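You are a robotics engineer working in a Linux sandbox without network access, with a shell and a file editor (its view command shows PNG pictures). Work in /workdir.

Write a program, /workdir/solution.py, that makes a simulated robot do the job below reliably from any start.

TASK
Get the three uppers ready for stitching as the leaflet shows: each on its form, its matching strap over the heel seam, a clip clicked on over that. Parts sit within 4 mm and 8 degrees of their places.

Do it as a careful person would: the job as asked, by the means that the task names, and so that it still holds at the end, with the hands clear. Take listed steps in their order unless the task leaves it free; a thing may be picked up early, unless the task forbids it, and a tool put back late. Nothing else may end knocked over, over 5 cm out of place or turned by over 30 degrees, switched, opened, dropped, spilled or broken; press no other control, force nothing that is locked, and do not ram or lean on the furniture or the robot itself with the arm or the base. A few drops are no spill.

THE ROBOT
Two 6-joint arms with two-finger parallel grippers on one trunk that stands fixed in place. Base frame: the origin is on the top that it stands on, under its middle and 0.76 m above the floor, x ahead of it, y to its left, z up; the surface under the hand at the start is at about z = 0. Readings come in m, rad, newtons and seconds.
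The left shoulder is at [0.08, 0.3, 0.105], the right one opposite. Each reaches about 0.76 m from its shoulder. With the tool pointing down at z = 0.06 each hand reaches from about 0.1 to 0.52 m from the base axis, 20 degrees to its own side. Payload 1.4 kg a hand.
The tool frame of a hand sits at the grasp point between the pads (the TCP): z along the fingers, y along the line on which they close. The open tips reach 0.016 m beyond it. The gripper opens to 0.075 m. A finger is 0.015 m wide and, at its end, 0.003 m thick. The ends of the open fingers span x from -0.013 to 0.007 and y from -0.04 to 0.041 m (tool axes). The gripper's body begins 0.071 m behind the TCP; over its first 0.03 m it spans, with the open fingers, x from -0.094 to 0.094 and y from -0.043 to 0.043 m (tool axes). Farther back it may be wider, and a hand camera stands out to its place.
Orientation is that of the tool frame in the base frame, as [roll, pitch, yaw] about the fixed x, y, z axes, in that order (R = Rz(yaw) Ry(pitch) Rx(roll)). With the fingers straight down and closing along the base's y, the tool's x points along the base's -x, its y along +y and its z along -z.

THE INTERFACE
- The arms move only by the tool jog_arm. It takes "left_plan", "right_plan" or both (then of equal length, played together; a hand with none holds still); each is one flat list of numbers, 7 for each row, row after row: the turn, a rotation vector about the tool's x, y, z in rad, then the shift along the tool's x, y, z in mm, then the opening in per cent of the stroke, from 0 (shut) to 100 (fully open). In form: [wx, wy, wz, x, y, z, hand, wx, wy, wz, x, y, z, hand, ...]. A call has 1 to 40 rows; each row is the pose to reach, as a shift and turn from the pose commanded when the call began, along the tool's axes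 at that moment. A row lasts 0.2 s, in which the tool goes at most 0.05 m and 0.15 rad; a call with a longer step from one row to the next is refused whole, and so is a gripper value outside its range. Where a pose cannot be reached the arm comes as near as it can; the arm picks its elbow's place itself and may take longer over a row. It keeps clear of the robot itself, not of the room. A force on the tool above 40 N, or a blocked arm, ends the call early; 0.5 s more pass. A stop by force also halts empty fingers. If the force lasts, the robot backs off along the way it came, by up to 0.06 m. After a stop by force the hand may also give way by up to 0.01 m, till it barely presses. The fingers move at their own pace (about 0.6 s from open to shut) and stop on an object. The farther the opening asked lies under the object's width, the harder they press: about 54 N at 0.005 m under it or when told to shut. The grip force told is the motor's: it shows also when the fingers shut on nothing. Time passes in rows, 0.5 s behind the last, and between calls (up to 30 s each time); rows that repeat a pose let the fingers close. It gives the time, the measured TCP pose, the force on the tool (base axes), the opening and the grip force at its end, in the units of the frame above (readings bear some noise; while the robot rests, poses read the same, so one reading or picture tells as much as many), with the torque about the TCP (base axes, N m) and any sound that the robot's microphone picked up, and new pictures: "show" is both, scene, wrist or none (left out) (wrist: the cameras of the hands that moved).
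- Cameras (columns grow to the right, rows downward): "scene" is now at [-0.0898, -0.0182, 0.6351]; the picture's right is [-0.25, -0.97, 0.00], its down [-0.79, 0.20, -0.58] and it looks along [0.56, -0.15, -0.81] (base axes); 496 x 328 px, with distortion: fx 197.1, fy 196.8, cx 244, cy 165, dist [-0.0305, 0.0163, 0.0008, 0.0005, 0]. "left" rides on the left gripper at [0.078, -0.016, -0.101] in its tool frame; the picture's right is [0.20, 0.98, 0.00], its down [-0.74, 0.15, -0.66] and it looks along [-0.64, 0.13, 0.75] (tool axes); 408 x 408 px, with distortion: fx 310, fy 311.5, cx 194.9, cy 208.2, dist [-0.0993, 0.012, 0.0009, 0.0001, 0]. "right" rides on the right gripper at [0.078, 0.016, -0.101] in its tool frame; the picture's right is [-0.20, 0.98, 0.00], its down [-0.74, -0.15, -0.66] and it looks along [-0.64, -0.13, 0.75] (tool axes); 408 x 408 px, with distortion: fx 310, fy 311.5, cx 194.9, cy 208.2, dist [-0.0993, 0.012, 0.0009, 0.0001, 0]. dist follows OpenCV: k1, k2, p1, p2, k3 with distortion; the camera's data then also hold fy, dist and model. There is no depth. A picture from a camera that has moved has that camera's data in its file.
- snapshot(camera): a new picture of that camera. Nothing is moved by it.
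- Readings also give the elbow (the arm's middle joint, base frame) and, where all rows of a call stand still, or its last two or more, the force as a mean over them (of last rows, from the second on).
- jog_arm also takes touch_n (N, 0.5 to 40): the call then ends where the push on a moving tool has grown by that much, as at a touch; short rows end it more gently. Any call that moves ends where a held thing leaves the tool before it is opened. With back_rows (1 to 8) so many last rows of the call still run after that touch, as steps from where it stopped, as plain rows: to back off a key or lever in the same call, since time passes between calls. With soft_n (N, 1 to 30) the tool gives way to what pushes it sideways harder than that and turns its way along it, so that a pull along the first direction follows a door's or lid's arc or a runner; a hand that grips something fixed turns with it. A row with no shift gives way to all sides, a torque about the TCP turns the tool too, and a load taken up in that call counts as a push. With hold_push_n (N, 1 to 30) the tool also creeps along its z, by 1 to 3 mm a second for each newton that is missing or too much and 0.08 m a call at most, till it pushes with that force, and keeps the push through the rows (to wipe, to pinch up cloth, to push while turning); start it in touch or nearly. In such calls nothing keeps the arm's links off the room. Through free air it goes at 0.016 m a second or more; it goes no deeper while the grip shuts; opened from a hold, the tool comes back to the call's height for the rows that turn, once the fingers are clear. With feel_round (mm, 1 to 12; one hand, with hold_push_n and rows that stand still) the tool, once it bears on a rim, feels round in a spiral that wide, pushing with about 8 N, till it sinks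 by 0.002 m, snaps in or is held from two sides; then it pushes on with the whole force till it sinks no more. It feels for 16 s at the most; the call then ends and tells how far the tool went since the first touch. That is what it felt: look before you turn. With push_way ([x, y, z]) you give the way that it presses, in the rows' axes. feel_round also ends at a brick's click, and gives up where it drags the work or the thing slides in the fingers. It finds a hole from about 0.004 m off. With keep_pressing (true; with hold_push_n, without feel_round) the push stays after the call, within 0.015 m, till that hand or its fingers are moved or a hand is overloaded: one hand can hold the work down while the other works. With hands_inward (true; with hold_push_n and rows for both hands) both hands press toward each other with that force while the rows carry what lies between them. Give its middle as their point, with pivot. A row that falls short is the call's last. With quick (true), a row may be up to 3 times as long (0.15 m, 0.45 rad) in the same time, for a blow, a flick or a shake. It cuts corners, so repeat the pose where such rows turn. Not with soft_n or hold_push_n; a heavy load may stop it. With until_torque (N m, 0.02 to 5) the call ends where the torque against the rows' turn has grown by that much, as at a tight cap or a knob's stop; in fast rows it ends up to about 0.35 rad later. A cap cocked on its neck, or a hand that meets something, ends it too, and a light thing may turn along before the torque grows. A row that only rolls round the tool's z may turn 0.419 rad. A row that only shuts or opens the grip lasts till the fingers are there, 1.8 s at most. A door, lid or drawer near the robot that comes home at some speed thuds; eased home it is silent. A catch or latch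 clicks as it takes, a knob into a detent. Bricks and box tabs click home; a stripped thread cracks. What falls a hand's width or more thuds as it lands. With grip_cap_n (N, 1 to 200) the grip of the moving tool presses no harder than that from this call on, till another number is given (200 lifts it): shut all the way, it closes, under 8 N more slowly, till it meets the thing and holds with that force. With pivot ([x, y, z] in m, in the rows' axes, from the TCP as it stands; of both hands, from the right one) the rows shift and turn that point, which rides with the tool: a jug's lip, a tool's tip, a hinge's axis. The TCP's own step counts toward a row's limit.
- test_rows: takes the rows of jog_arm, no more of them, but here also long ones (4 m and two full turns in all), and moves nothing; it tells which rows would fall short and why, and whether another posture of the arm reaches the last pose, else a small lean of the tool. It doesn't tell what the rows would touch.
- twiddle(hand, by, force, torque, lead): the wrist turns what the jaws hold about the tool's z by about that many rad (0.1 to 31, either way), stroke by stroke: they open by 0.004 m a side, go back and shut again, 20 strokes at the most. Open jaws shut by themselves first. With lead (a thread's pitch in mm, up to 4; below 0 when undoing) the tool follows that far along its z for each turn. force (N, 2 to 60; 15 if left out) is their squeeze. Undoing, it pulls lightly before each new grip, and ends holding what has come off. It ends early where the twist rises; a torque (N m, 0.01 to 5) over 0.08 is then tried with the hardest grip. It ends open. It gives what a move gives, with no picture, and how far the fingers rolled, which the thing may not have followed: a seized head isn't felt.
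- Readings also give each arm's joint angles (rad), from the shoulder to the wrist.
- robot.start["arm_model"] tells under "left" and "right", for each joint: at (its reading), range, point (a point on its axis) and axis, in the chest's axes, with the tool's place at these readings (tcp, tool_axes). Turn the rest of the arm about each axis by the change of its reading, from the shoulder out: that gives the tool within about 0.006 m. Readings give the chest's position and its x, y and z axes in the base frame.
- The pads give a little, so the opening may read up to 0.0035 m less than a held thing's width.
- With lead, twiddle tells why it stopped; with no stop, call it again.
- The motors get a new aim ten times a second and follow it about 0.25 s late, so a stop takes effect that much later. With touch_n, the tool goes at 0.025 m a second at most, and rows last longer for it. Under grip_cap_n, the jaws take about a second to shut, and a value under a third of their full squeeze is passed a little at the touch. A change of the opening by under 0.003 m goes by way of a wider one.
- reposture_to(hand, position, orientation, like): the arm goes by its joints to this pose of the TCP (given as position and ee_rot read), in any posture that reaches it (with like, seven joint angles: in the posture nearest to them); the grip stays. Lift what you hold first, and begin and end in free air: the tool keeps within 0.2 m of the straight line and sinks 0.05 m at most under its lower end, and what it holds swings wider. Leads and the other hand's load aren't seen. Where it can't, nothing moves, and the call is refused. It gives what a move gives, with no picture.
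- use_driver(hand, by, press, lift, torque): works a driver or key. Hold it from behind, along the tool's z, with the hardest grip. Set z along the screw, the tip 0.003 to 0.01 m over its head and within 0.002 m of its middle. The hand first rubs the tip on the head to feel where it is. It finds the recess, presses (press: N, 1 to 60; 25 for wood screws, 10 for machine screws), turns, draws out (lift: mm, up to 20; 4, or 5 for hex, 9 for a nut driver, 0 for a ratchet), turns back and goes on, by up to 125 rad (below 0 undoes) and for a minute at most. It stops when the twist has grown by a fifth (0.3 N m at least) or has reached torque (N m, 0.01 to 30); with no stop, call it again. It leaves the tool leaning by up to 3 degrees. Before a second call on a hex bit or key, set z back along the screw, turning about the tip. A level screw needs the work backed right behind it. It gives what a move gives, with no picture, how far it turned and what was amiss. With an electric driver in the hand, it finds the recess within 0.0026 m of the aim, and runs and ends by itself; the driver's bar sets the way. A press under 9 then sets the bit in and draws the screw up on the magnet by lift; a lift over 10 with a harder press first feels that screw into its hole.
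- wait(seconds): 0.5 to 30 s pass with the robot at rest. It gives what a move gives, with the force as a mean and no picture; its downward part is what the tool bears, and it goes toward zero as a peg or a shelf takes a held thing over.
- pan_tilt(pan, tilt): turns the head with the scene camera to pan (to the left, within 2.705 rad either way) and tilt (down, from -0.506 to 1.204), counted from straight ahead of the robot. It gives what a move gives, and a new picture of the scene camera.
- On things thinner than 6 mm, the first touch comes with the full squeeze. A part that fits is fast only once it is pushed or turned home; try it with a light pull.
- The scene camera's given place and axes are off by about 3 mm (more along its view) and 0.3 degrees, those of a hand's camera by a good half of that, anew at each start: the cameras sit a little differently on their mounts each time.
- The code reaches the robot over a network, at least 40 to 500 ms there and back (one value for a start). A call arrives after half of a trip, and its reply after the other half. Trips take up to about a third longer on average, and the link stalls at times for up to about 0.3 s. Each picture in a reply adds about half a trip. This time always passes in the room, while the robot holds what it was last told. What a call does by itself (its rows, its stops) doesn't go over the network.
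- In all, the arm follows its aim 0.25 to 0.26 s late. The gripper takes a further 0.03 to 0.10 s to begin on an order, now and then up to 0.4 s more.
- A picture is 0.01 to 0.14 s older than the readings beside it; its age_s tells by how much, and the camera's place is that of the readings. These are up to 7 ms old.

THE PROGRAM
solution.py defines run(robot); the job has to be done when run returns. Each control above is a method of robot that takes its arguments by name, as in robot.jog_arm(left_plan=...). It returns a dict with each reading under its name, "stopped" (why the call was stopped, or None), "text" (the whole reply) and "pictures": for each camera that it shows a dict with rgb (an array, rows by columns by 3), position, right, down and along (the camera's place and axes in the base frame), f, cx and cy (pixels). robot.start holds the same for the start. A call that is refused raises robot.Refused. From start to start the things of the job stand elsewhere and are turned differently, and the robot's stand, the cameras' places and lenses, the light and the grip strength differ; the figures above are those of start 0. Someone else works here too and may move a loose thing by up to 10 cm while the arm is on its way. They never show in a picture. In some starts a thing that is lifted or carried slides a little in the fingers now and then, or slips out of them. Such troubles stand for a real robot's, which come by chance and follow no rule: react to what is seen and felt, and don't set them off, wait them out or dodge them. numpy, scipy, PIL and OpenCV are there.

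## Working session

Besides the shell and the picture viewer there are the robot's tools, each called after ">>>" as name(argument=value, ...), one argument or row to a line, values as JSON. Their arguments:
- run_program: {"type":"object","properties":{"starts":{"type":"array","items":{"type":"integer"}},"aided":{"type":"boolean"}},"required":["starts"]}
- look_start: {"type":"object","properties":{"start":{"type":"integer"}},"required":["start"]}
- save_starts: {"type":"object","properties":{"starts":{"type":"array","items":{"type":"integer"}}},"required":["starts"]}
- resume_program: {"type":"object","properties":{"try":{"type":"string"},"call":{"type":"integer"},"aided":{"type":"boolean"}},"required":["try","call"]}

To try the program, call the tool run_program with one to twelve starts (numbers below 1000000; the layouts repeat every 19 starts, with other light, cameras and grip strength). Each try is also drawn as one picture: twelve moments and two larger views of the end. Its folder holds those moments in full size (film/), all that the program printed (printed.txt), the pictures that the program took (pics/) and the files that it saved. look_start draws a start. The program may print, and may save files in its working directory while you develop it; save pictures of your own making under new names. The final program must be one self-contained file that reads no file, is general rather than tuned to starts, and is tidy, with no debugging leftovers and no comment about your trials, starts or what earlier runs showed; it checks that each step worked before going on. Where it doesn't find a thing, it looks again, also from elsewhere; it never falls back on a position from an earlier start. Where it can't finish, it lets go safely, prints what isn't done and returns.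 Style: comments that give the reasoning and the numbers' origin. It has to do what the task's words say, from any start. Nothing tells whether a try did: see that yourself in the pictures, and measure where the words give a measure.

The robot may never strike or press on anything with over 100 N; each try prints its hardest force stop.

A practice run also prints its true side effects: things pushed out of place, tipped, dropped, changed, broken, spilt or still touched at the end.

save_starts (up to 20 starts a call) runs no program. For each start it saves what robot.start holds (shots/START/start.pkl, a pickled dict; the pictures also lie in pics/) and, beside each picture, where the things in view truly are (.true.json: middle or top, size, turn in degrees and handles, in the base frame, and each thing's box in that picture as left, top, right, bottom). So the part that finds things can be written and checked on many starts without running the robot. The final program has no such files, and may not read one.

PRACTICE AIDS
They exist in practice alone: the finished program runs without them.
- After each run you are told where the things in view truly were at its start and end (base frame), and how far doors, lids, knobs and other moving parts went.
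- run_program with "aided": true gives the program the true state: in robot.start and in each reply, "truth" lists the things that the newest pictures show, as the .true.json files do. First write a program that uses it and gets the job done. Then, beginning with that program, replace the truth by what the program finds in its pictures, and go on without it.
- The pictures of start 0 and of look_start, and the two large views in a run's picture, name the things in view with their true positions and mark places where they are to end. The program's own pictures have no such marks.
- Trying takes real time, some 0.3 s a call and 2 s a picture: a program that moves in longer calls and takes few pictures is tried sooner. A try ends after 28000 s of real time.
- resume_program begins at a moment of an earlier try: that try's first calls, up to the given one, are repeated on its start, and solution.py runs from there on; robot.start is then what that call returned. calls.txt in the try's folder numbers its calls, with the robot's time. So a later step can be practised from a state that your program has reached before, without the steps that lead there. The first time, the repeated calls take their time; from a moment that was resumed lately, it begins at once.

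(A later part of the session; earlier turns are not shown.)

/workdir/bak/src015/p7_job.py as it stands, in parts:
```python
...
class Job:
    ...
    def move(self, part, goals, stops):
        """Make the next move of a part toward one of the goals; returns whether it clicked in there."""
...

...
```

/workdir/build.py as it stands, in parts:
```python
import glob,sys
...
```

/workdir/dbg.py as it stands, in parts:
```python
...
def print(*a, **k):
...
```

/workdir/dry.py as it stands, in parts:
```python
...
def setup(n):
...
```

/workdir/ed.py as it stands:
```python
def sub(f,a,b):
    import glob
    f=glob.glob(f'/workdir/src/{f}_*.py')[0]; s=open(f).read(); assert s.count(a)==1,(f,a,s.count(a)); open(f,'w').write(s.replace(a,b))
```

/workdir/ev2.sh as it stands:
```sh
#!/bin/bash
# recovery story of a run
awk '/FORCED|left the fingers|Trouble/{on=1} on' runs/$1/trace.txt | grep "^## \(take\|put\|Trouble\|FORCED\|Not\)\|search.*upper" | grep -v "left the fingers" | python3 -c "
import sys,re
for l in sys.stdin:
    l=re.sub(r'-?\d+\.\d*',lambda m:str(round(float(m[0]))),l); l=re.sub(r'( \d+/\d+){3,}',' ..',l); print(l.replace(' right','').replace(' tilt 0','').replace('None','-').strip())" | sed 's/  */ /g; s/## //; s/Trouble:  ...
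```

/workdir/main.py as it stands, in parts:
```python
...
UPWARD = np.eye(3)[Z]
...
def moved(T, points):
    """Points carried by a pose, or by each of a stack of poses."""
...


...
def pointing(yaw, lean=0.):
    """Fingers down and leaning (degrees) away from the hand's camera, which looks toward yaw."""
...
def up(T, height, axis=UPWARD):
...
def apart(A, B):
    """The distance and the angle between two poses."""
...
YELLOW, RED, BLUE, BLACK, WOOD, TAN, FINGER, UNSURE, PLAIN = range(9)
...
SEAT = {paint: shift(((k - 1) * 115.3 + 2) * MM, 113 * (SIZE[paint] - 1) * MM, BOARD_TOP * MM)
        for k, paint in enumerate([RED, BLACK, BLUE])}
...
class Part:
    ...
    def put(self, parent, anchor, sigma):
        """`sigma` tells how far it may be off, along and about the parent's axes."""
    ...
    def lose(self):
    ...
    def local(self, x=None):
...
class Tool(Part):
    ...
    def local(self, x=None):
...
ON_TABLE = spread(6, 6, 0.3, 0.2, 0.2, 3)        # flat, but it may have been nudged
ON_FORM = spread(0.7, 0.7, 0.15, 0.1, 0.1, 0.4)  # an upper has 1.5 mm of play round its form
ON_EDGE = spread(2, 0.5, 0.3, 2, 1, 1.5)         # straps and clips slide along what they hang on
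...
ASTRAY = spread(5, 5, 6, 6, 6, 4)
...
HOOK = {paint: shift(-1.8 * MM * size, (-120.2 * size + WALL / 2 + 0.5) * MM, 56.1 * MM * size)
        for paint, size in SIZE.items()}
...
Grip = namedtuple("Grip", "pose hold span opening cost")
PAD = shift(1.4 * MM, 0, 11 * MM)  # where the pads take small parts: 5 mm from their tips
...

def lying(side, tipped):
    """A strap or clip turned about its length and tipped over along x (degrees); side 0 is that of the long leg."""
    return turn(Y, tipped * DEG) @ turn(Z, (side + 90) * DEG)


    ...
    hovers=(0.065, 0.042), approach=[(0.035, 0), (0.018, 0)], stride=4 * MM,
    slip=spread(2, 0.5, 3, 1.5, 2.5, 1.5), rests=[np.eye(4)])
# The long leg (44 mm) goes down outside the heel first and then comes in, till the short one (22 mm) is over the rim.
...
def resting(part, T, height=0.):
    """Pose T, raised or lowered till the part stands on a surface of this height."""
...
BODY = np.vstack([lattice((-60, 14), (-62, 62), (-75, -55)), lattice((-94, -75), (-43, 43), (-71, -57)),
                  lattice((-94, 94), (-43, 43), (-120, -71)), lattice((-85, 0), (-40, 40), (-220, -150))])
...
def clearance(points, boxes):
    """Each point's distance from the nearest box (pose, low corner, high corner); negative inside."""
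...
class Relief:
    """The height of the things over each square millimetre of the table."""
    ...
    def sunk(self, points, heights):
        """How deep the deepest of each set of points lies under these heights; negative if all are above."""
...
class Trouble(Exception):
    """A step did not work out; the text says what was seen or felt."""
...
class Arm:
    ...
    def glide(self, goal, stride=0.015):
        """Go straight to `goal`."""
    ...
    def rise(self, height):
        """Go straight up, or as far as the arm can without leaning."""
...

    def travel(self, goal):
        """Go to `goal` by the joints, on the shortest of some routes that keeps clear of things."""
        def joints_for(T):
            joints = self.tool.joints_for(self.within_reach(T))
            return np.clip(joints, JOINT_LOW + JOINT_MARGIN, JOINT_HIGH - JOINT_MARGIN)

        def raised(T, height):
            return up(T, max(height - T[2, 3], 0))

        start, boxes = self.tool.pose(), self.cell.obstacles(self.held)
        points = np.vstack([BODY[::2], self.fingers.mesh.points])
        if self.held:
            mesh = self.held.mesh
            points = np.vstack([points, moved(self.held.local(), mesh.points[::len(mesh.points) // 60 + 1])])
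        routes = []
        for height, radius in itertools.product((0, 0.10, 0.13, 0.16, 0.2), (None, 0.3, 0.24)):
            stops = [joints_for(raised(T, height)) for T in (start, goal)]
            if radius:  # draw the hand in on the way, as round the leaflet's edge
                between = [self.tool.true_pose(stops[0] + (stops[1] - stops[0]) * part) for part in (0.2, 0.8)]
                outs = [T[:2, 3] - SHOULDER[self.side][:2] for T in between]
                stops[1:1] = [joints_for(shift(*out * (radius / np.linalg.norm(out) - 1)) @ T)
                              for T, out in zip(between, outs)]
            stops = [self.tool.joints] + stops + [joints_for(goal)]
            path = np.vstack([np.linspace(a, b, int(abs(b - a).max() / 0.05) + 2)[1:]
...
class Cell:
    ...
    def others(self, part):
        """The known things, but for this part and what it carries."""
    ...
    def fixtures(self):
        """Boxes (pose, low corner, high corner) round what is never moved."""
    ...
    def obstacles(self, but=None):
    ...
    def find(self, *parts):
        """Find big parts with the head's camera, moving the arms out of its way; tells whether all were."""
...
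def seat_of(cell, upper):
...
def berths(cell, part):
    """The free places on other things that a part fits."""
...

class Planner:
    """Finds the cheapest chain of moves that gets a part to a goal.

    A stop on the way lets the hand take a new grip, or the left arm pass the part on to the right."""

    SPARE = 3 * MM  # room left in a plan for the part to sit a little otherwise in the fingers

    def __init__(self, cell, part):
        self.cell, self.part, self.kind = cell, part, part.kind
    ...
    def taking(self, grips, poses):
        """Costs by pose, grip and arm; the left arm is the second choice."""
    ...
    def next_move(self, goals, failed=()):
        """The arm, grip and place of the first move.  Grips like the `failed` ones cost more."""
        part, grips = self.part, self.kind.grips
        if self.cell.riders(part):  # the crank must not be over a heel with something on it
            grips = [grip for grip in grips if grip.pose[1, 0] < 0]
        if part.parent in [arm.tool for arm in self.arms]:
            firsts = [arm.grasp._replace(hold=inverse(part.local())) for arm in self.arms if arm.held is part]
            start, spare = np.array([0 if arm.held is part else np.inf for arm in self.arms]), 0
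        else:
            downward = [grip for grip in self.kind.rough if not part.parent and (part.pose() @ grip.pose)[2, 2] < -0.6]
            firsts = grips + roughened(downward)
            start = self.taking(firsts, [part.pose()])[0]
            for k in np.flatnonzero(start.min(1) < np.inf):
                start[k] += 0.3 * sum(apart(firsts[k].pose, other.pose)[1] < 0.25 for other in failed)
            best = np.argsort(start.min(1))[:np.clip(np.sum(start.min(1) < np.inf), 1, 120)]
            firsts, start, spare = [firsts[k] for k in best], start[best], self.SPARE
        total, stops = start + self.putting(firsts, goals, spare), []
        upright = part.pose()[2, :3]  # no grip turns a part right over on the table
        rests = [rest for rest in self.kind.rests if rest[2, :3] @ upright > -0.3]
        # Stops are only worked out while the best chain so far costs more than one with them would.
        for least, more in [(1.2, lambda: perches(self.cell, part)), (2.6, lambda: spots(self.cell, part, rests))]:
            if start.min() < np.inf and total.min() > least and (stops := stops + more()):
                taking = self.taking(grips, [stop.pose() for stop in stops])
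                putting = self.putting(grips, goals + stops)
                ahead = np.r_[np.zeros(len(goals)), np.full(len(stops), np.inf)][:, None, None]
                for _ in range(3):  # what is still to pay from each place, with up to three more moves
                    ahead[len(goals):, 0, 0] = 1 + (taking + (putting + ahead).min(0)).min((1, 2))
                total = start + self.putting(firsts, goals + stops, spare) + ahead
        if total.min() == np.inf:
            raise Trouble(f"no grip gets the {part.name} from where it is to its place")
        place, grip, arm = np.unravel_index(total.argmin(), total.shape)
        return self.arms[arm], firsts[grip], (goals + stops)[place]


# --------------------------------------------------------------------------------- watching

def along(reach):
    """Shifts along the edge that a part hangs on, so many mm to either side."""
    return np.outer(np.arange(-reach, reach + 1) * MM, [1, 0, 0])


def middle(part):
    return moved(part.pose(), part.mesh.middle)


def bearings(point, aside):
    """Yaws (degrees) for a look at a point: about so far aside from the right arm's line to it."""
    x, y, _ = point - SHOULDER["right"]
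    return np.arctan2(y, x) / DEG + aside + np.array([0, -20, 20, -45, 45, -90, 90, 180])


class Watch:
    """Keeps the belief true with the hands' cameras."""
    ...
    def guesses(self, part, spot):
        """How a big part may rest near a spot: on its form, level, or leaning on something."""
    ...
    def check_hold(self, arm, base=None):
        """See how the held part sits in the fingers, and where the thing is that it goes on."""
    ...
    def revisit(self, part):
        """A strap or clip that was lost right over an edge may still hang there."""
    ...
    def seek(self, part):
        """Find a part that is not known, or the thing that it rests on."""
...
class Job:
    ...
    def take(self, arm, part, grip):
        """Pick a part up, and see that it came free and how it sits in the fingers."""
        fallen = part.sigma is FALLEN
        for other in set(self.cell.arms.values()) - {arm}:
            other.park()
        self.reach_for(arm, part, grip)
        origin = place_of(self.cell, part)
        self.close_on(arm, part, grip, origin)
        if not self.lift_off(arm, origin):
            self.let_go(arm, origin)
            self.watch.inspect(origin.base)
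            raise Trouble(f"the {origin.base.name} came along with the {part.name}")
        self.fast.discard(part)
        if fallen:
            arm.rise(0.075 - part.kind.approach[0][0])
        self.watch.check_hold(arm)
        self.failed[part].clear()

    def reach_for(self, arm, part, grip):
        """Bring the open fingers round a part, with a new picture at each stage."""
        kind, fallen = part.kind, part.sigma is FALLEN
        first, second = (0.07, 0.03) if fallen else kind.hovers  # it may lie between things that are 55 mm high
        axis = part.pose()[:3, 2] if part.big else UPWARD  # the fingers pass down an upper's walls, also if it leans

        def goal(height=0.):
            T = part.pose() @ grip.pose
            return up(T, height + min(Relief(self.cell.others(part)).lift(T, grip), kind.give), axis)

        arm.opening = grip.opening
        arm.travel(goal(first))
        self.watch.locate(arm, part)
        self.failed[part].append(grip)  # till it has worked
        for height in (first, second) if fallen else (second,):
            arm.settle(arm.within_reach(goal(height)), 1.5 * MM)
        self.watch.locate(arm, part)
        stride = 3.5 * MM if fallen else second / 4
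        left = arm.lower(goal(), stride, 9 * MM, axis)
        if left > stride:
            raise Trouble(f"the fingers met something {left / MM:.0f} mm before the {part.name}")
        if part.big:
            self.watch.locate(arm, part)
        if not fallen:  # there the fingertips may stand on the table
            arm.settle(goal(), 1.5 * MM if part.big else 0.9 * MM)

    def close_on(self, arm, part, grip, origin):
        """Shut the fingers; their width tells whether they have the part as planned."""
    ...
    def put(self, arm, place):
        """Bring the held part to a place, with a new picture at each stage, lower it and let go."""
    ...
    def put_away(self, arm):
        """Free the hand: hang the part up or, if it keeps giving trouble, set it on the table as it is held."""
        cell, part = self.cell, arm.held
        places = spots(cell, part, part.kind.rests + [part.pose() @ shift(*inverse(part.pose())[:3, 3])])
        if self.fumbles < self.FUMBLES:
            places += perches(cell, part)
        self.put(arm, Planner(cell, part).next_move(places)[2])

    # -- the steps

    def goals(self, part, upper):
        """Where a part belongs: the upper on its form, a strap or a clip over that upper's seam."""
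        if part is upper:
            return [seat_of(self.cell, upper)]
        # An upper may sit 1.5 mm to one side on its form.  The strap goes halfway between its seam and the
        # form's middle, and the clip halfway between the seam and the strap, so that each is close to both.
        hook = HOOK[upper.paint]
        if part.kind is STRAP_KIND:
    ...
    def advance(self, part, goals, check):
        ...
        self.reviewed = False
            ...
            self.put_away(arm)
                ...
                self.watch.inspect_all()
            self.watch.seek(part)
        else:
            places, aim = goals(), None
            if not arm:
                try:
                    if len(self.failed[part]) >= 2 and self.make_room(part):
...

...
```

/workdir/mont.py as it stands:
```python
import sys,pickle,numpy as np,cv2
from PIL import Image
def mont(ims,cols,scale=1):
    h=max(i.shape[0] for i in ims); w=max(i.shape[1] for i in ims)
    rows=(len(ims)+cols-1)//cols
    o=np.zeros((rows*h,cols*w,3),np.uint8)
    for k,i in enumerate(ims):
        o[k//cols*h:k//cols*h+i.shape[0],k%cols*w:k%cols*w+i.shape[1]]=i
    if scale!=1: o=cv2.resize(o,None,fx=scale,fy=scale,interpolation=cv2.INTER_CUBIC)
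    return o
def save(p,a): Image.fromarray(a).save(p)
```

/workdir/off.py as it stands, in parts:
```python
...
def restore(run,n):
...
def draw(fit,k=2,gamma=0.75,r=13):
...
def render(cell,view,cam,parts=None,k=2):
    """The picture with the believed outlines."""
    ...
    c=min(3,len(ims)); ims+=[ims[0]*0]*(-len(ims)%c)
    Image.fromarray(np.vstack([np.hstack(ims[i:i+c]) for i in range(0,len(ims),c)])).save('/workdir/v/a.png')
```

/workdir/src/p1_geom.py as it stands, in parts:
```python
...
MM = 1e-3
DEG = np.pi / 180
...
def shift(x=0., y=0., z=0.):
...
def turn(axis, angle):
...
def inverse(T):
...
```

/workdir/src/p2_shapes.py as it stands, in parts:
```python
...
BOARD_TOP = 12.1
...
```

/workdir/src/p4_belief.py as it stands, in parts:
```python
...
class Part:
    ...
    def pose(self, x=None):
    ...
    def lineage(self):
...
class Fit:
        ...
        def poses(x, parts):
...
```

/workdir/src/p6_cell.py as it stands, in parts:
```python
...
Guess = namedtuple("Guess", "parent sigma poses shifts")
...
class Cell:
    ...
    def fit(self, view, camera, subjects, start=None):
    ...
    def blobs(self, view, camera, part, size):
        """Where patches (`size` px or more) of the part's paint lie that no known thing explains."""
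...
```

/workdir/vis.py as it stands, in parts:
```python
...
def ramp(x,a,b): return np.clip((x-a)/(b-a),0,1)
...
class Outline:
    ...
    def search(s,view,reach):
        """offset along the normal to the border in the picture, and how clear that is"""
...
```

```bash
cd /workdir; cat > e1.py <<'E'
from ed import sub
sub('p8', '''def middle(part):''', '''def round_heel(upper, T):
    """Pose T, and that pose moved up to 14 mm either way along the rim, which has a radius of 27 mm at the heel."""
    centre = HOOK[upper.paint] @ shift(y=0.027)
    return [centre @ turn(Z, angle * DEG) @ inverse(centre) @ T for angle in sorted(range(-30, 31, 3), key=abs)]


def middle(part):''')
sub('p8', '''        # The holder's slots are 47 mm apart; a heel's rim curves away 5 mm from its seam.
        return [Guess(place.base, ON_EDGE, [place.rest], along(5 if place.base.kind else 20))
                for place in berths(self.cell, part)''', '''        return [Guess(place.base, ON_EDGE, round_heel(place.base, place.rest), along(0)) if place.base.kind else
                Guess(place.base, ON_EDGE, [place.rest], along(20))  # the holder's slots are 47 mm apart
                for place in berths(self.cell, part)''')
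sub('p8', "for base, sigma, (rest,), _ in", "for base, sigma, (rest, *_), _ in")
sub('p8', '''        self.sweeps = Counter()
''', '''        self.losses, self.sweeps = Counter(), Counter()  # how often each part was lost, and sought in vain
''')
sub('p8', '''        part = part.lineage()[-1]
''', '''        part = part.lineage()[-1]
        self.losses[part] += part.lost_at is not None
''')
sub('p8', '''        else:
            self.revisit(part)
''', '''        elif self.losses[part] % 3:  # one that is lost again and again may not hang as it seems to
            self.revisit(part)
''')
sub('p8', '''all(np.linalg.norm(spot - old) > 0.025 for old in tried)]''', '''all(np.linalg.norm(spot - old) > (0.06 if part.big else 0.025) for old in tried)]''')
sub('p9', '''    FUMBLES = 3''', '''    SWEEPS = 4  # vain searches of the table after which a part is given up: one from each side, and one more
    FUMBLES = 3''')
sub('p9', '''            if tries[text] > self.TRIES:''', '''            if tries[text] > self.TRIES or self.SWEEPS in self.watch.sweeps.values():''')
E
python3 e1.py; python3 build.py; mkdir -p bak/src033; cp src/*.py bak/src033/; ./ev2.sh 029_start66 | tail -42 | head -12;  ./ev2.sh 028_start65 | grep -n "" | sed -n 1,25p; ./ev2.sh 026_start58 | head -12
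```

```text
unused ['poses', 'shifts']
search83 c212 red upper False 28s ..
search87 c216 red upper False 35s ..
search89 c218 red upper False 19s ..
search96 c231 red upper False 26s ..
! red upper is nowhere to be seen.
search103 c244 red upper False 2s ..
search104 c246 red upper False 2s ..
search105 c250 red upper False 2s ..
search106 c253 red upper False 0s
search109 c257 red upper False 23s ..
search112 c259 red upper False 25s ..
search116 c263 red upper False 27s ..
1:FORCED drop blue upper row 24
2:search24 c67 blue upper True 4s .. - [360 -405 0 0 0 -89] sig 0
3:search27 c69 blue upper True 17s .. board [347 -398 12 0 0 -90] sig 0
4:search30 c71 blue upper True 16s .. board [347 -398 12 0 0 -90] sig 0
5:take red upper h8 from - [424 -600 0 0 0 174]
6:put red upper on board [340 -167 12 0 0 -90]
7:FORCED drop red upper row 20
8:search35 c89 red upper False 3s
9:search36 c91 red upper False 3s
10:search37 c94 red upper False 2s
11:search38 c97 red upper False 0s
12:search41 c101 red upper True 12s .. - [379 -227 32 -24 -25 -94] sig 6
13:search44 c103 red upper True 11s .. - [379 -224 30 -23 -25 -94] sig 6
14:take red upper h8s-8 from - [379 -224 30 -23 -25 -94]
15:search50 c117 red upper False 12s ..
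16:! red upper is not where it was.
17:search51 c120 red upper False 2s ..
18:search52 c122 red upper False 2s
19:search53 c126 red upper False 3s ..
20:search54 c129 red upper False 0s
21:search57 c133 red upper False 13s ..
22:search59 c135 red upper False 13s ..
23:search63 c141 red upper False 11s ..
24:search65 c143 red upper False 11s ..
25:search68 c147 red upper False 11s ..
FORCED drop red strap row 1
take red strap A10 from holder [301 -708 63 1 0 -54]
put red strap on red upper [224 -218 67 0 0 -90]
take black strap A10 from holder [244 -625 63 1 0 -55]
put black strap on black upper [224 -333 68 0 0 -90]
take blue strap A10 from holder [272 -666 64 0 0 -55]
put blue strap on blue upper [224 -448 70 0 0 -91]
FORCED drop blue strap row 0
take blue strap A10 from holder [272 -667 63 1 0 -56]
put blue strap on blue upper [224 -448 70 0 0 -90]
take clip A10 from holder [204 -656 40 0 -1 -53]
put clip on red upper [224 -218 69 0 0 90]
```

```bash
cd /workdir; cat > e1.py <<'E'
from ed import sub
sub('p8', '''        """How a big part may rest near a spot: on its form, level, or leaning on something."""''',
 '''        """How a big part may rest near a spot: on its form, level, leaning on something or, after a fall, toppled."""''')
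sub('p8', '''        def poses(height, tilts):
            attitudes = [turn(Z, yaw * DEG) @ turn(Y, tilt * DEG) for yaw in np.arange(0, 360, 7.5) for tilt in tilts]
''', '''        def poses(height, rolls):
            attitudes = [turn(Z, yaw * DEG) @ rolled(roll) for yaw in np.arange(0, 360, 7.5) for roll in rolls]
''')
sub('p8', '''        return guesses + ([Guess(None, ASTRAY, poses(height, [-35, -15, 15, 35]), shifts)] if part.kind else [])
''', '''        if part.kind:
            guesses.append(Guess(None, ASTRAY, poses(height, [-35, -15, 15, 35]), shifts))
        if part.kind and part.lost_at is not None:
            guesses += [Guess(None, ASTRAY, poses(min(height, BOARD_TOP * MM), rolls), shifts)
                        for rolls in ([-160, 180, 160], [-130, -100, -70, 70, 100, 130])]
        return guesses
''')
sub('p4b', '''@dataclass(eq=False)
class Kind:''', '''def rolled(roll):
    """An upper rolled about its length (degrees).  On its back, the high heel tips it by 6.5 degrees."""
    return turn(X, -6.5 * DEG * ramp(abs(roll), 100, 150)) @ turn(Y, roll * DEG)


@dataclass(eq=False)
class Kind:''')
E
python3 e1.py; python3 build.py; grep "search.*red upper" runs/029_start66/trace.txt | cut -c1-60 | tr '\n' ';'
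cat > t11.py <<'E'
import sys,time
from off import *
ims=[]
for n in sys.argv[2:]:
    cell,view,cam,subs=restore(sys.argv[1],int(n)); part=subs[0]; part.lost_at=np.eye(4); w=Watch(cell)
    spots=cell.blobs(view,cam,part,24); t=time.time()
    ok=len(spots) and cell.search(view,cam,part,w.guesses(part,spots[0]))
    if ok:
        T=part.pose(); f=cell.fit(view,cam,[part]); print(n,middle(part)*1e3,Rotation.from_matrix(T[:3,:3]).as_euler('ZXY',degrees=True),f.matched[part],f.shown[part],round(time.time()-t)); im=draw(f,r=11)
    else: print(n,'no'); im=render(cell,view,cam)
    im=cv2.resize(im,(544,544),interpolation=cv2.INTER_AREA); cv2.putText(im,n,(5,20),0,.6,(255,255,0),2); ims.append(im)
c=min(3,len(ims)); ims+=[ims[0]*0]*(-len(ims)%c)
Image.fromarray(np.vstack([np.hstack(ims[i:i+c]) for i in range(0,len(ims),c)])).save('/workdir/v/a.png')
E
python3 t11.py 029_start66 83 87 89 96 109 112
```

```text
unused ['poses', 'shifts']
  search3 c3 red upper True 4s 36/37 36/37 19/33 17/33 37/38;  search61 c177 red upper False 3s 7/13 3/9 4/4 3/4 3/6;  search62 c179 red upper False 3s 0/0 0/0 0/0 0/0 0/3;  search63 c183 red upper False 3s 8/16 3/5 3/6 3/10 10/15;  search64 c186 red upper False 0s;  search67 c190 red upper False 30s 12/96 12/74 26/161 35/17;  search69 c192 red upper False 27s 14/100 15/105 12/137 14/;  search72 c196 red upper False 28s 16/121 9/99 22/240 16/17;  search75 c200 red upper False 35s 10/115 9/102 25/182 10/1;  search83 c212 red upper False 28s 8/101 21/153 29/244 37/2;  search87 c216 red upper False 35s 65/158 14/158 11/239 5/1;  search89 c218 red upper False 19s 9/93 0/74 9/114 4/150 0/;  search96 c231 red upper False 26s 18/73 11/50 15/69 0/34 0;  search103 c244 red upper False 2s 7/14 3/8 2/4 3/4 3/5;  search104 c246 red upper False 2s 0/0 0/0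 0/0 0/0 0/0;  search105 c250 red upper False 2s 8/15 2/4 2/9 3/5 10/17;  search106 c253 red upper False 0s;  search109 c257 red upper False 23s 12/81 9/101 39/204 15/1;  search112 c259 red upper False 25s 9/113 19/136 23/282 46/;  search116 c263 red upper False 27s 11/108 10/100 13/155 15;  search121 c269 red upper False 30s 17/123 17/122 37/162 20;  search125 c273 red upper False 39s 17/197 23/203 62/172 12;  search130 c281 red upper False 30s 2/71 17/100 6/128 17/14;  search137 c293 red upper False 23s 9/100 7/111 10/108 7/12;  search147 c318 red upper True 3s 7/12 2/11 2/4 4/5 9/15 No;  search150 c320 red upper False 38s 59/143 49/139 26/150 15;  search154 c324 red upper False 28s 18/116 27/133 21/246 19;  search157 c328 red upper False 27s 42/137 14/109 21/166 30;  search162 c334 red upper False 27s 9/105 15/117 26/213 12/;  search166 c340 red upper False 26s 12/100 18/108 12/139 11;  search168 c342 red upper False 26s 24/155 26/157 28/216 18;  search172 c346 red upper False 16s 18/124 19/125 29/192 17;  search175 c350 red upper True 14s 0/53 10/41 15/54 25/35 0;  search177 c352 red upper False 14s 6/56 1/53 7/75 5/128 12;  search184 c364 red upper False 22s 71/167 44/169 4/138 19/;  search189 c373 red upper False 15s 16/88 1/42 18/106 5/94 ;  search196 c389 red upper True 2s 7/11 2/11 3/5 3/4 9/13 No;  search199 c391 red upper False 24s 19/188 27/138 17/231 27;  search202 c395 red upper False 18s 15/118 9/113 32/258 22/;  search204 c397 red upper False 18s 25/129 42/102 29/162 38;  search208 c403 red upper False 22s 16/159 36/147 24/224 32;  search210 c405 red upper False 27s 26/177 27/179 13/141 11;  search218 c417 red upper False 20s 8/124 11/120 14/239 40/;  search222 c421 red upper False 21s 4/172 14/158 6/198 55/1;  search224 c423 red upper False 15s 10/98 0/79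 10/108 35/73;  search231 c436 red upper False 14s 14/49 3/52 14/62 10/62 ;83 [ 441.7 -219.3   39.4] [-156.1  -11.6  145.1] 333 339 17
87 [ 443.7 -219.6   39.5] [-155.7  -12.1  145.7] 354 366 23
89 no
96 no
109 [ 443.5 -219.7   37.3] [-155.9  -11.5  144.5] 267 268 21
112 [ 443.2 -221.    38.7] [-156.2  -11.5  145.3] 340 348 21
```

View /workdir/v/a.png

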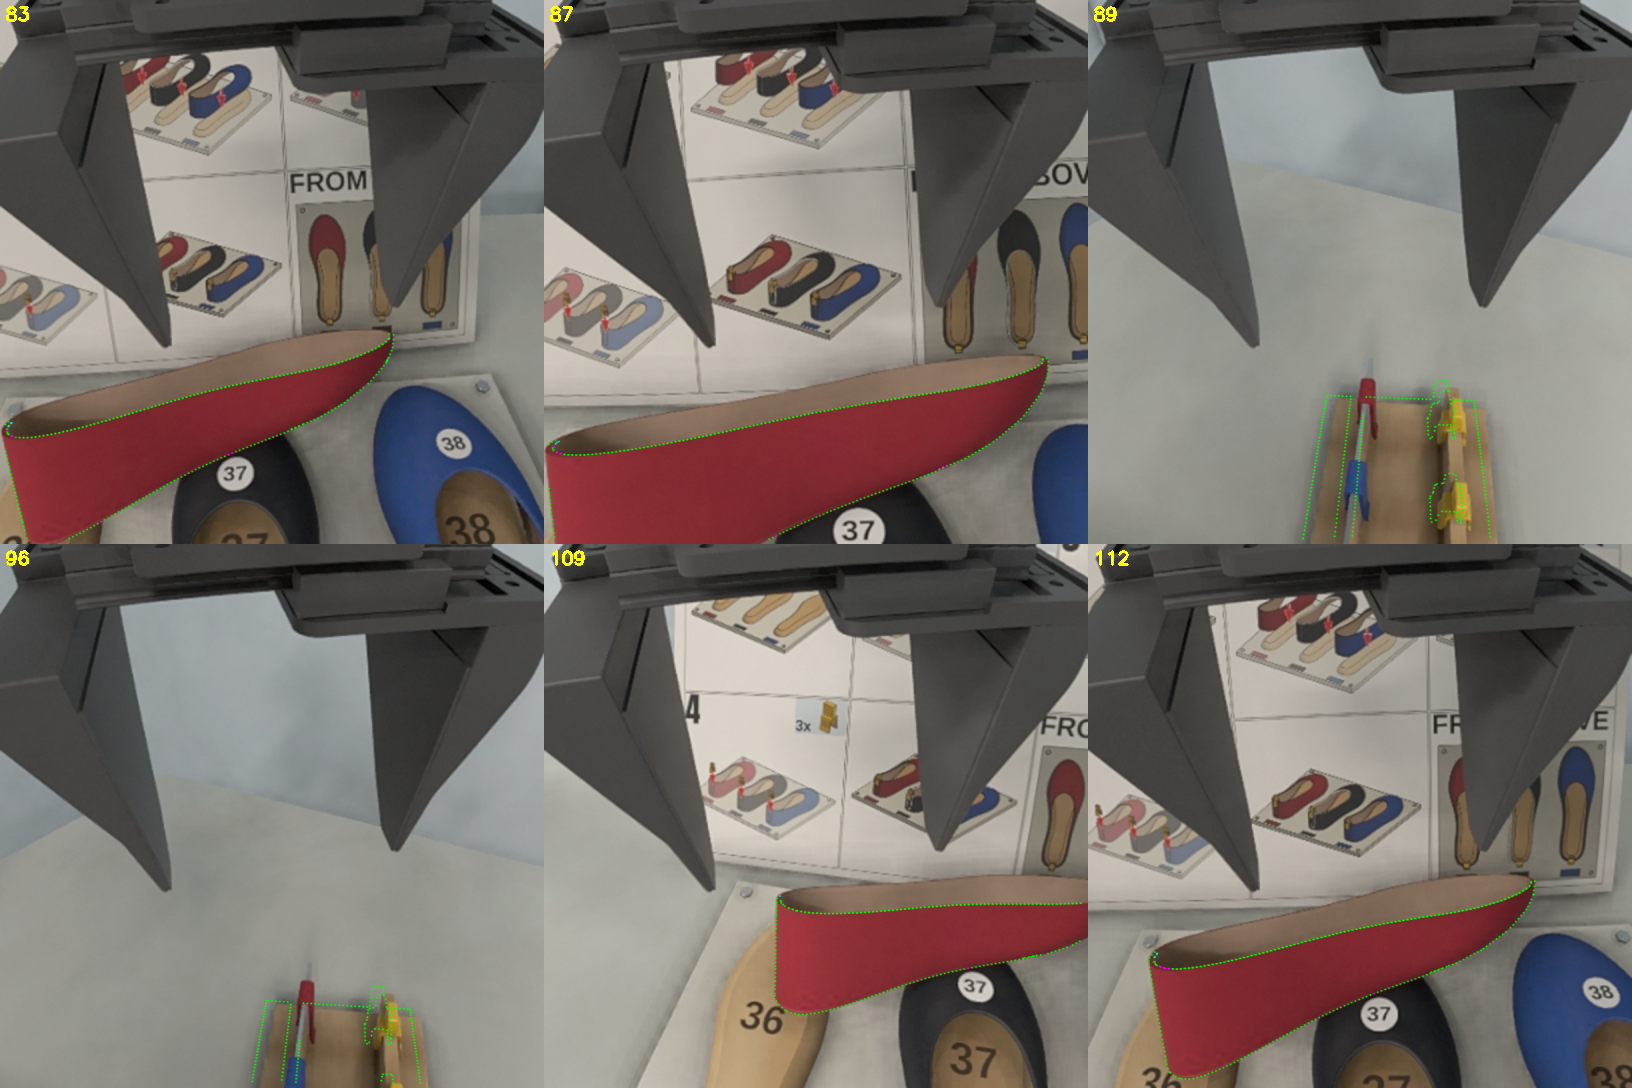

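```bash
cd /workdir; cat > e1.py <<'E'
from ed import sub
sub('p4b', '''def lying(side, tipped):''', '''def toppled_grips():
    """Grips for an upper on its back, across the heel, and for one on its side, from the top wall's foot to its rim."""
    stances = [(shift(0, -0.072, 0.024), 180, 0.054, lean) for lean in (40, 25, 10)]
    stances += [(shift(0.016 * side, -0.01, 0.019), 90 * side, 0.037, lean) for side in (1, -1) for lean in (0, 20, -20)]
    return [Grip(*[spot @ turn(Y, (roll + angle) * DEG) @ pointing(90 * way, lean * way) @ inverse(PAD)
                   for angle in (slant, slant / 2)], span, span + 0.021, (slant / 12) ** 2)
            for spot, roll, span, lean in stances for way in (1, -1) for slant in (0, 8, -8, 15, -15, 22, -22)]


def landing(upper, grip):
    """The hand's poses that stand a toppled upper on the table, in its axes there; the last one backs away from it."""
    sideways, ahead, upward = grip.hold[:3, 2]
    if abs(sideways) > upward:  # from its side: it rights itself when it is rolled by under 54 degrees
        T = resting(upper, turn(Y, 40 * DEG * np.sign(sideways))) @ grip.hold
        poses = [up(T, height) for height in (0.02, 0.01, 0.002)]
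    else:
        # From its back: the toe is swung under and set on the table, 18 degrees past upright.  Then the heel goes
        # down round it and turns between the pads.  The arc is drawn out by 20 mm, so the toe drags and cannot jam.
        poses, toe, swung = [], upper.mesh.points[:, 1].max(), turn(X, -72 * DEG) @ grip.hold @ PAD
        for pitch in np.arange(90, 0, -12) * DEG:
            pads = (shift(y=toe + 0.013 * pitch) @ turn(X, -pitch) @ shift(y=-toe) @ grip.hold @ PAD - swung)[:3, 3]
            steeper = max(78 * DEG - np.arctan2(ahead, upward) - 1.5 * pitch, 0)  # keeps the hand off the table
            poses.append(shift(*pads) @ swung @ turn(Y, -steeper * np.sign(swung[0, 1])) @ inverse(PAD))
    return np.array([up(poses[0], 0.025), *poses[1:], poses[-1] @ shift(z=-0.04)])


def lying(side, tipped):''')
sub('p4b', "rests=[np.eye(4)])", "rests=[rolled(roll) for roll in (0, 110, -110, 180)])")
sub('p5', '''    def travel(self, goal):''', '''    def travel(self, goal, heights=(0, 0.10, 0.13, 0.16, 0.2)):''')
sub('p5', "itertools.product((0, 0.10, 0.13, 0.16, 0.2), (None", "itertools.product(heights, (None")
sub('p7', '''        return self.arms[arm], firsts[grip], (goals + stops)[place]
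''', '''        return self.arms[arm], firsts[grip], (goals + stops)[place]

    def righting(self, failed):
        """The arm, the grip and the hand's poses that stand a toppled upper on a free place."""
        part, grips, boxes = self.part, toppled_grips(), self.cell.obstacles(self.part)[1:]
        places, least, best = spots(self.cell, part, [np.eye(4)]), np.inf, None
        starts = self.taking(grips, [part.pose()])[0] + [[distrust(grip, failed)] for grip in grips]
        for k, side in sorted(np.ndindex(starts.shape), key=lambda index: starts[index]):
            if places and starts[k, side] < least:
                arm, grip = self.arms[side], grips[k]
                paths = np.array([[place.rest] for place in places]) @ landing(part, grip)
                points = np.vstack([BODY[::3], moved(inverse(grip.hold), part.mesh.points[::16])])
                for place, path, margin in zip(places, paths, arm.margin(paths).min(1)):
                    cost = starts[k, side] + place.cost + 2 * ramp(-margin, -0.3, 0) ** 2
                    if margin > 0 and cost < least and min(clearance(moved(path[0], points), boxes).min(),
                                                           clearance(moved(path, BODY[::3]), boxes).min()) > 0.02:
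                        least, best = cost, (arm, grip, path)
        if not best:
            raise Trouble(f"no grip gets the {part.name} upright")
        return best
''')
sub('p7', '''                start[k] += 0.3 * sum(apart(firsts[k].pose, other.pose)[1] < 0.25 for other in failed)
''', '''                start[k] += distrust(firsts[k], failed)
''')
sub('p7', '''        """The arm, grip and place of the first move.  Grips like the `failed` ones cost more."""''', '''        """The arm, grip and place of the first move."""''')
sub('p7', '''class Planner:''', '''def distrust(grip, failed):
    """What a grip costs more for being like those that have failed."""
    return 0.3 * sum(apart(grip.pose, other.pose)[1] < 0.25 for other in failed)


class Planner:''')
sub('p9', '''        axis = part.pose()[:3, 2] if part.big else UPWARD  # the fingers pass down an upper's walls, also if it leans
''', '''        axis = UPWARD
        if part.big:  # the fingers pass along an upper's walls, also if it leans or has toppled
            back = -grip.hold[:3, 2] * [1, 0, 1]
            axis = part.pose()[:3, :3] @ np.round(back / np.linalg.norm(back))
            first += 0.025 * (part.lost_at is not None)  # on its side it stands so much higher
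''')
sub('p9', '''    # -- the steps
''', '''    def set_upright(self, upper):
        """Stand a toppled upper on the table; the search for it that follows shows whether it does."""
        arm, grip, path = Planner(self.cell, upper).righting(self.failed[upper])
        self.take(arm, upper, grip)
        self.fumbles = self.FUMBLES  # this grip is of no other use
        arm.travel(path[0], [path[0][2, 3] + 0.08])  # the toe may hang down on the way, and must clear the clips
        for T in path[1:-1]:
            arm.glide(T, stride=0.008)
        arm.held = None
        upper.lose()
        arm.grip(grip.opening)
        arm.glide(path[-1])
        arm.rise(0.05)

    # -- the steps
''')
sub('p9', '''            self.watch.seek(part)
        else:
''', '''            self.watch.seek(part)
        elif part.big and not arm and part.pose()[2, 2] < 0.6:
            self.set_upright(part)
        else:
''')
sub('p9', '''        self.close_on(arm, part, grip, origin)
''', '''        self.close_on(arm, part, grip, origin)
        depth = part.local()[2, 3]
''')
sub('p9', '''        self.watch.check_hold(arm)
        self.failed[part].clear()
''', '''        self.watch.check_hold(arm)
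        # The fingers reach 30 mm down an upper's walls.  If half of that is lost, a new grip is safer.
        if origin.footing is ON_TABLE and part.local()[2, 3] - depth > 0.015 and len(self.failed[part]) < 3:
            self.put(arm, origin)
            raise Trouble(f"the {part.name} has slid in the fingers")
        self.failed[part].clear()
''')
E
python3 e1.py; python3 build.py; awk 'length>120' main.py
cat > t12.py <<'E'
import sys,time
from dry import *
rng=np.random.default_rng(int(sys.argv[1])); ok=0
for i in range(int(sys.argv[2])):
    n=rng.integers(19); r,job,cell=setup(n); cell.find(cell.board,cell.holder,*cell.uppers.values())
    k=rng.integers(3); order=[BLACK,BLUE,RED]; part=cell.uppers[order[k]]
    for p in order[:k]: cell.uppers[p].put(cell.board,SEAT[p],ON_FORM)
    a=rng.random(); xy=(part.pose()*a+(1-a)*seat_of(cell,part).pose())[:2,3]+rng.normal(0,.03,2)
    roll=rng.choice([180,180,180,160,-150,135,100,-100,-70]); T=shift(*xy)@turn(Z,rng.random()*6.28)@rolled(roll)
    rel=Relief(cell.others(part)); T=up(T,rel.sunk(moved(T,part.mesh.points),rel.exact)); 
    part.put(None,T,ASTRAY); part.lost_at=T; t=time.time()
    if clearance(moved(T,part.mesh.points),cell.fixtures()[1:]).min()<0: continue
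    try:
        arm,g,path=Planner(cell,part).righting([]); t=time.time()-t; r.worst=[]; job.set_upright(part); ok+=1
        print(n,part.name[:3],roll,T[:3,3]*1e3,T[:2,1]*10,f'{t:.1f}s',arm.side,g.pose[:3,2]*10,path[0][:3,3]*1e3,path[0][:3,2]*10,path[-2][:3,3]*1e3,path[-2][:3,2]*10,f'm{arm.margin(path).min():.2f} low{moved(path,BODY)[...,2].min()*1e3:.0f}',f'clr {sorted(r.worst)[0][0]*1e3:.0f}',sorted(r.worst)[0][1],r.out[1:3])
    except Trouble as e: print(n,part.name[:3],roll,T[:3,3]*1e3,T[:2,1]*10,e)
E
export OMP_NUM_THREADS=1 OPENBLAS_NUM_THREADS=1; (python3 t12.py 1 16 > v/d1.txt 2>&1 & python3 t12.py 2 16 > v/d2.txt 2>&1; wait); cat v/d1.txt v/d2.txt | sed 's/  */ /g; s/\. / /g; s/\.\]/]/g'
```

```text
unused ['poses', 'shifts']
    stances += [(shift(0.016 * side, -0.01, 0.019), 90 * side, 0.037, lean) for side in (1, -1) for lean in (0, 20, -20)]
8 blu 180 [283 89 44] [-5 -9] 0.1s left [-0 4 9] [506 78 222] [10 -0 -1] [277 78 54] [ 6 -0 -8] m0.45 low50 clr 54 c3 box13 [334 203 133] []
5 bla -100 [ 336 -124 69] [10 0] 0.1s right [-10 0 -0] [ 282 -642 104] [ 8 -0 -6] [ 282 -642 61] [ 8 -0 -6] m0.66 low49 clr 31 c11 box11 [ 282 -642 104] []
15 blu 180 [ 331 -175 88] [-7 7] 0.1s right [-0 2 10] [485 147 219] [9 5 1] [287 33 54] [ 5 3 -8] m0.32 low48 clr 41 c11 box12 [ 396 -225 147] []
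8 blu 160 [ 320 -286 105] [-10 -2] 0.1s right [ 1 2 10] [484 96 219] [9 4 1] [287 -18 54] [ 6 3 -8] m0.28 low48 clr 28 c11 box12 [ 401 -266 150] []
9 blu 180 [208 85 44] [-10 -2] 0.1s left [-0 4 9] [446 129 222] [10 -0 -1] [217 129 54] [ 6 -0 -8] m0.29 low50 clr 29 c11 box0 [446 129 222] []
10 red 180 [ 333 -515 42] [ 7 -7] no grip gets the red upper upright
8 red 100 [ 408 -413 82] [ -3 -10] 0.1s right [10 0 -0] [ 398 -639 100] [ 4 -7 -6] [ 398 -639 57] [ 4 -7 -6] m0.78 low45 clr -3 c11 box12 [ 259 -414 151] []
10 blu 180 [297 -8 44] [-10 -1] 0.1s right [-0 2 10] [485 147 219] [9 5 1] [287 33 54] [ 5 3 -8] m0.32 low48 clr 29 c11 box0 [485 147 219] []
2 bla 100 [ 294 -118 38] [-9 4] 0.1s right [10 -0 -0] [236 -45 101] [ 4 7 -6] [236 -45 58] [ 4 7 -6] m0.29 low46 clr 47 c11 box0 [236 -45 101] []
9 bla 180 [364 -26 51] [-10 -1] no grip gets the black upper upright
8 red 180 [ 362 -480 53] [-10 -2] no grip gets the red upper upright
8 bla -70 [ 335 -171 59] [ -1 -10] 0.1s right [-9 -3 -0] [407 89 104] [ 8 -1 -6] [407 89 61] [ 8 -1 -6] m0.53 low43 clr 42 c3 box12 [ 349 -320 172] []
2 blu -70 [ 347 -196 68] [ 9 -5] 0.1s right [-10 0 -0] [338 -35 105] [ 4 7 -6] [338 -35 62] [ 4 7 -6] m0.60 low49 clr 47 c11 box0 [338 -35 105] []
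8 red 180 [ 404 -538 42] [10 1] no grip gets the red upper upright
4 red 180 [ 418 -459 51] [-9 5] no grip gets the red upper upright
15 bla 160 [ 313 -229 71] [10 -1] 0.1s left [-0 2 10] [562 69 216] [10 -0 1] [337 69 53] [ 6 -0 -8] m0.21 low46 clr 29 c12 box1 [216 -49 331] []
11 red 180 [ 293 -260 89] [ 4 -9] 0.1s right [-0 4 9] [509 -32 215] [10 -0 -1] [287 -32 53] [ 6 -0 -8] m0.42 low46 clr 31 c11 box8 [419 -52 309] []
4 bla 180 [ 316 -110 70] [ 2 10] 0.1s right [-3 4 8] [563 67 219] [10 2 -1] [337 68 53] [ 6 1 -8] m0.60 low45 clr 29 c12 box8 [489 10 338] []
12 red 100 [ 386 -261 83] [ 1 -10] 0.1s right [10 0 -0] [ 401 -523 100] [-0 -8 -6] [ 401 -523 57] [-0 -8 -6] m0.66 low45 clr 2 c11 box12 [ 284 -361 154] []
13 red 180 [ 390 -466 53] [ 9 -3] no grip gets the red upper upright
8 red 180 [ 371 -210 81] [ 9 -4] 0.1s right [-0 4 9] [479 93 215] [ 9 5 -1] [287 -18 53] [ 5 3 -8] m0.47 low46 clr 43 c12 box11 [ 305 -170 142] []
11 bla 160 [ 355 -116 68] [ -0 -10] no grip gets the black upper upright
1 red 180 [ 374 -337 92] [-2 10] 0.1s right [-0 2 10] [539 42 212] [9 5 1] [347 -68 53] [ 5 3 -8] m0.28 low44 clr 39 c11 box11 [ 398 -414 149] []
1 blu 100 [ 280 -154 66] [-7 -7] 0.1s right [10 -0 -0] [296 -45 102] [ 4 7 -6] [296 -45 59] [ 4 7 -6] m0.45 low47 clr 46 c3 box13 [ 308 -184 174] []
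3 blu 180 [200 -46 54] [9 5] 0.1s right [-0 6 8] [457 69 225] [ 9 -0 -4] [227 69 54] [ 6 -0 -8] m0.37 low50 clr -7 c12 box1 [150 -78 333] []
7 bla 135 [ 203 -101 57] [4 9] 0.1s right [9 0 4] [413 56 99] [ 4 8 -5] [413 56 56] [ 4 8 -5] m0.34 low29 clr 24 c11 box9 [340 -32 138] []
9 red 100 [ 436 -369 80] [ 2 10] 0.1s right [9 3 1] [ 402 -606 99] [ 8 3 -6] [ 402 -606 56] [ 8 3 -6] m0.41 low24 clr 19 c11 box12 [ 455 -389 148] []
10 bla -100 [356 -43 62] [4 9] 0.1s right [-9 3 -0] [343 56 104] [-1 8 -6] [343 56 61] [-1 8 -6] m0.72 low43 clr 47 c11 box0 [343 56 104] []
5 bla -100 [ 317 -234 69] [9 5] 0.1s right [-10 0 -0] [ 282 -642 104] [ 8 -0 -6] [ 282 -642 61] [ 8 -0 -6] m0.66 low49 clr 31 c11 box11 [ 282 -642 104] []
```

```bash
cd /workdir; cat > t13.py <<'E'
from dry import *
np.set_printoptions(precision=2)
G=toppled_grips()
for n,paint in [(9,BLACK),(11,BLACK),(10,RED)]:
    r,job,cell=setup(n); cell.find(cell.board,cell.holder,*cell.uppers.values()); part=cell.uppers[paint]
    if paint==RED:
        for p in (BLACK,BLUE): cell.uppers[p].put(cell.board,SEAT[p],ON_FORM)
    places=spots(cell,part,[np.eye(4)]); boxes=cell.obstacles(part)[1:]; print(n,len(places))
    for k in range(0,42,7):
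        g=G[k]; out=[]
        for tilt in (0,20,-20):
          L=landing(part,g); L=np.array([turn(Y,tilt*DEG*ramp(T[2,3],0.06,0.2))@T for T in L])
          paths=np.array([[p.rest] for p in places])@L; pts=np.vstack([BODY[::3], moved(inverse(g.hold), part.mesh.points[::16])])
          for arm in cell.arms.values():
            m=arm.margin(paths).min(1); c=np.array([min(clearance(moved(p[0],pts),boxes).min(),clearance(moved(p,BODY[::3]),boxes).min()) for p in paths[m>0]])
            out.append(f'{arm.side[0]}{tilt}:{(m>0).sum()}/{(c>.02).sum()} {m.max():.2f}')
        print('  ','ht'[k//7%2],g.hold[:3,2],*out)
E
python3 t13.py
```

```text
9 12
   h [-0.    0.64  0.77] r0:0/0 -0.62 l0:0/0 -0.27 r20:0/0 -0.60 l20:0/0 -0.27 r-20:0/0 -0.47 l-20:0/0 -0.27
   t [-0.    0.64  0.77] r0:5/3 0.42 l0:0/0 -0.27 r20:5/4 0.50 l20:0/0 -0.27 r-20:5/3 0.39 l-20:0/0 -0.27
   h [-0.    0.42  0.91] r0:0/0 -0.93 l0:0/0 -0.69 r20:0/0 -0.89 l20:0/0 -0.43 r-20:0/0 -0.64 l-20:0/0 -0.64
   t [-0.    0.42  0.91] r0:5/3 0.30 l0:0/0 -0.27 r20:5/4 0.37 l20:0/0 -0.27 r-20:5/2 0.24 l-20:0/0 -0.27
   h [-0.    0.17  0.98] r0:0/0 -0.92 l0:0/0 -0.66 r20:0/0 -0.60 l20:0/0 -0.78 r-20:0/0 -0.91 l-20:0/0 -0.49
   t [-0.    0.17  0.98] r0:3/1 0.16 l0:0/0 -0.27 r20:4/3 0.20 l20:0/0 -0.27 r-20:3/1 0.13 l-20:0/0 -0.27
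11 2
   h [-0.    0.64  0.77] r0:0/0 -1.20 l0:0/0 -0.93 r20:0/0 -1.22 l20:0/0 -0.91 r-20:0/0 -1.16 l-20:0/0 -0.97
   t [-0.    0.64  0.77] r0:0/0 -1.36 l0:0/0 -1.04 r20:0/0 -1.32 l20:0/0 -1.05 r-20:0/0 -1.33 l-20:0/0 -1.04
   h [-0.    0.42  0.91] r0:0/0 -1.36 l0:0/0 -1.24 r20:0/0 -1.38 l20:0/0 -1.25 r-20:0/0 -1.33 l-20:0/0 -1.23
   t [-0.    0.42  0.91] r0:0/0 -1.55 l0:0/0 -1.39 r20:0/0 -1.53 l20:0/0 -1.39 r-20:0/0 -1.50 l-20:0/0 -1.35
   h [-0.    0.17  0.98] r0:0/0 -1.53 l0:0/0 -1.58 r20:0/0 -1.51 l20:0/0 -1.53 r-20:0/0 -1.50 l-20:0/0 -1.64
   t [-0.    0.17  0.98] r0:0/0 -1.71 l0:0/0 -1.81 r20:0/0 -1.69 l20:0/0 -1.60 r-20:0/0 -1.65 l-20:0/0 -1.79
10 211
   h [-0.    0.64  0.77] r0:0/0 -0.05 l0:0/0 -0.03 r20:0/0 -0.02 l20:0/0 -0.04 r-20:1/0 0.02 l-20:1/1 0.01
   t [-0.    0.64  0.77] r0:59/29 0.70 l0:44/20 0.68 r20:54/24 0.81 l20:42/15 0.63 r-20:45/18 0.78 l-20:44/24 0.60
   h [-0.    0.42  0.91] r0:0/0 -0.51 l0:0/0 -0.34 r20:0/0 -0.37 l20:0/0 -0.27 r-20:0/0 -0.34 l-20:0/0 -0.27
   t [-0.    0.42  0.91] r0:71/38 0.77 l0:40/18 0.59 r20:66/35 0.78 l20:38/13 0.51 r-20:63/27 0.80 l-20:39/20 0.46
   h [-0.    0.17  0.98] r0:0/0 -0.74 l0:0/0 -0.50 r20:0/0 -0.42 l20:0/0 -0.27 r-20:0/0 -0.51 l-20:0/0 -0.27
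   t [-0.    0.17  0.98] r0:62/35 0.47 l0:17/11 0.27 r20:59/33 0.48 l20:17/8 0.24 r-20:60/30 0.46 l-20:15/9 0.24
```

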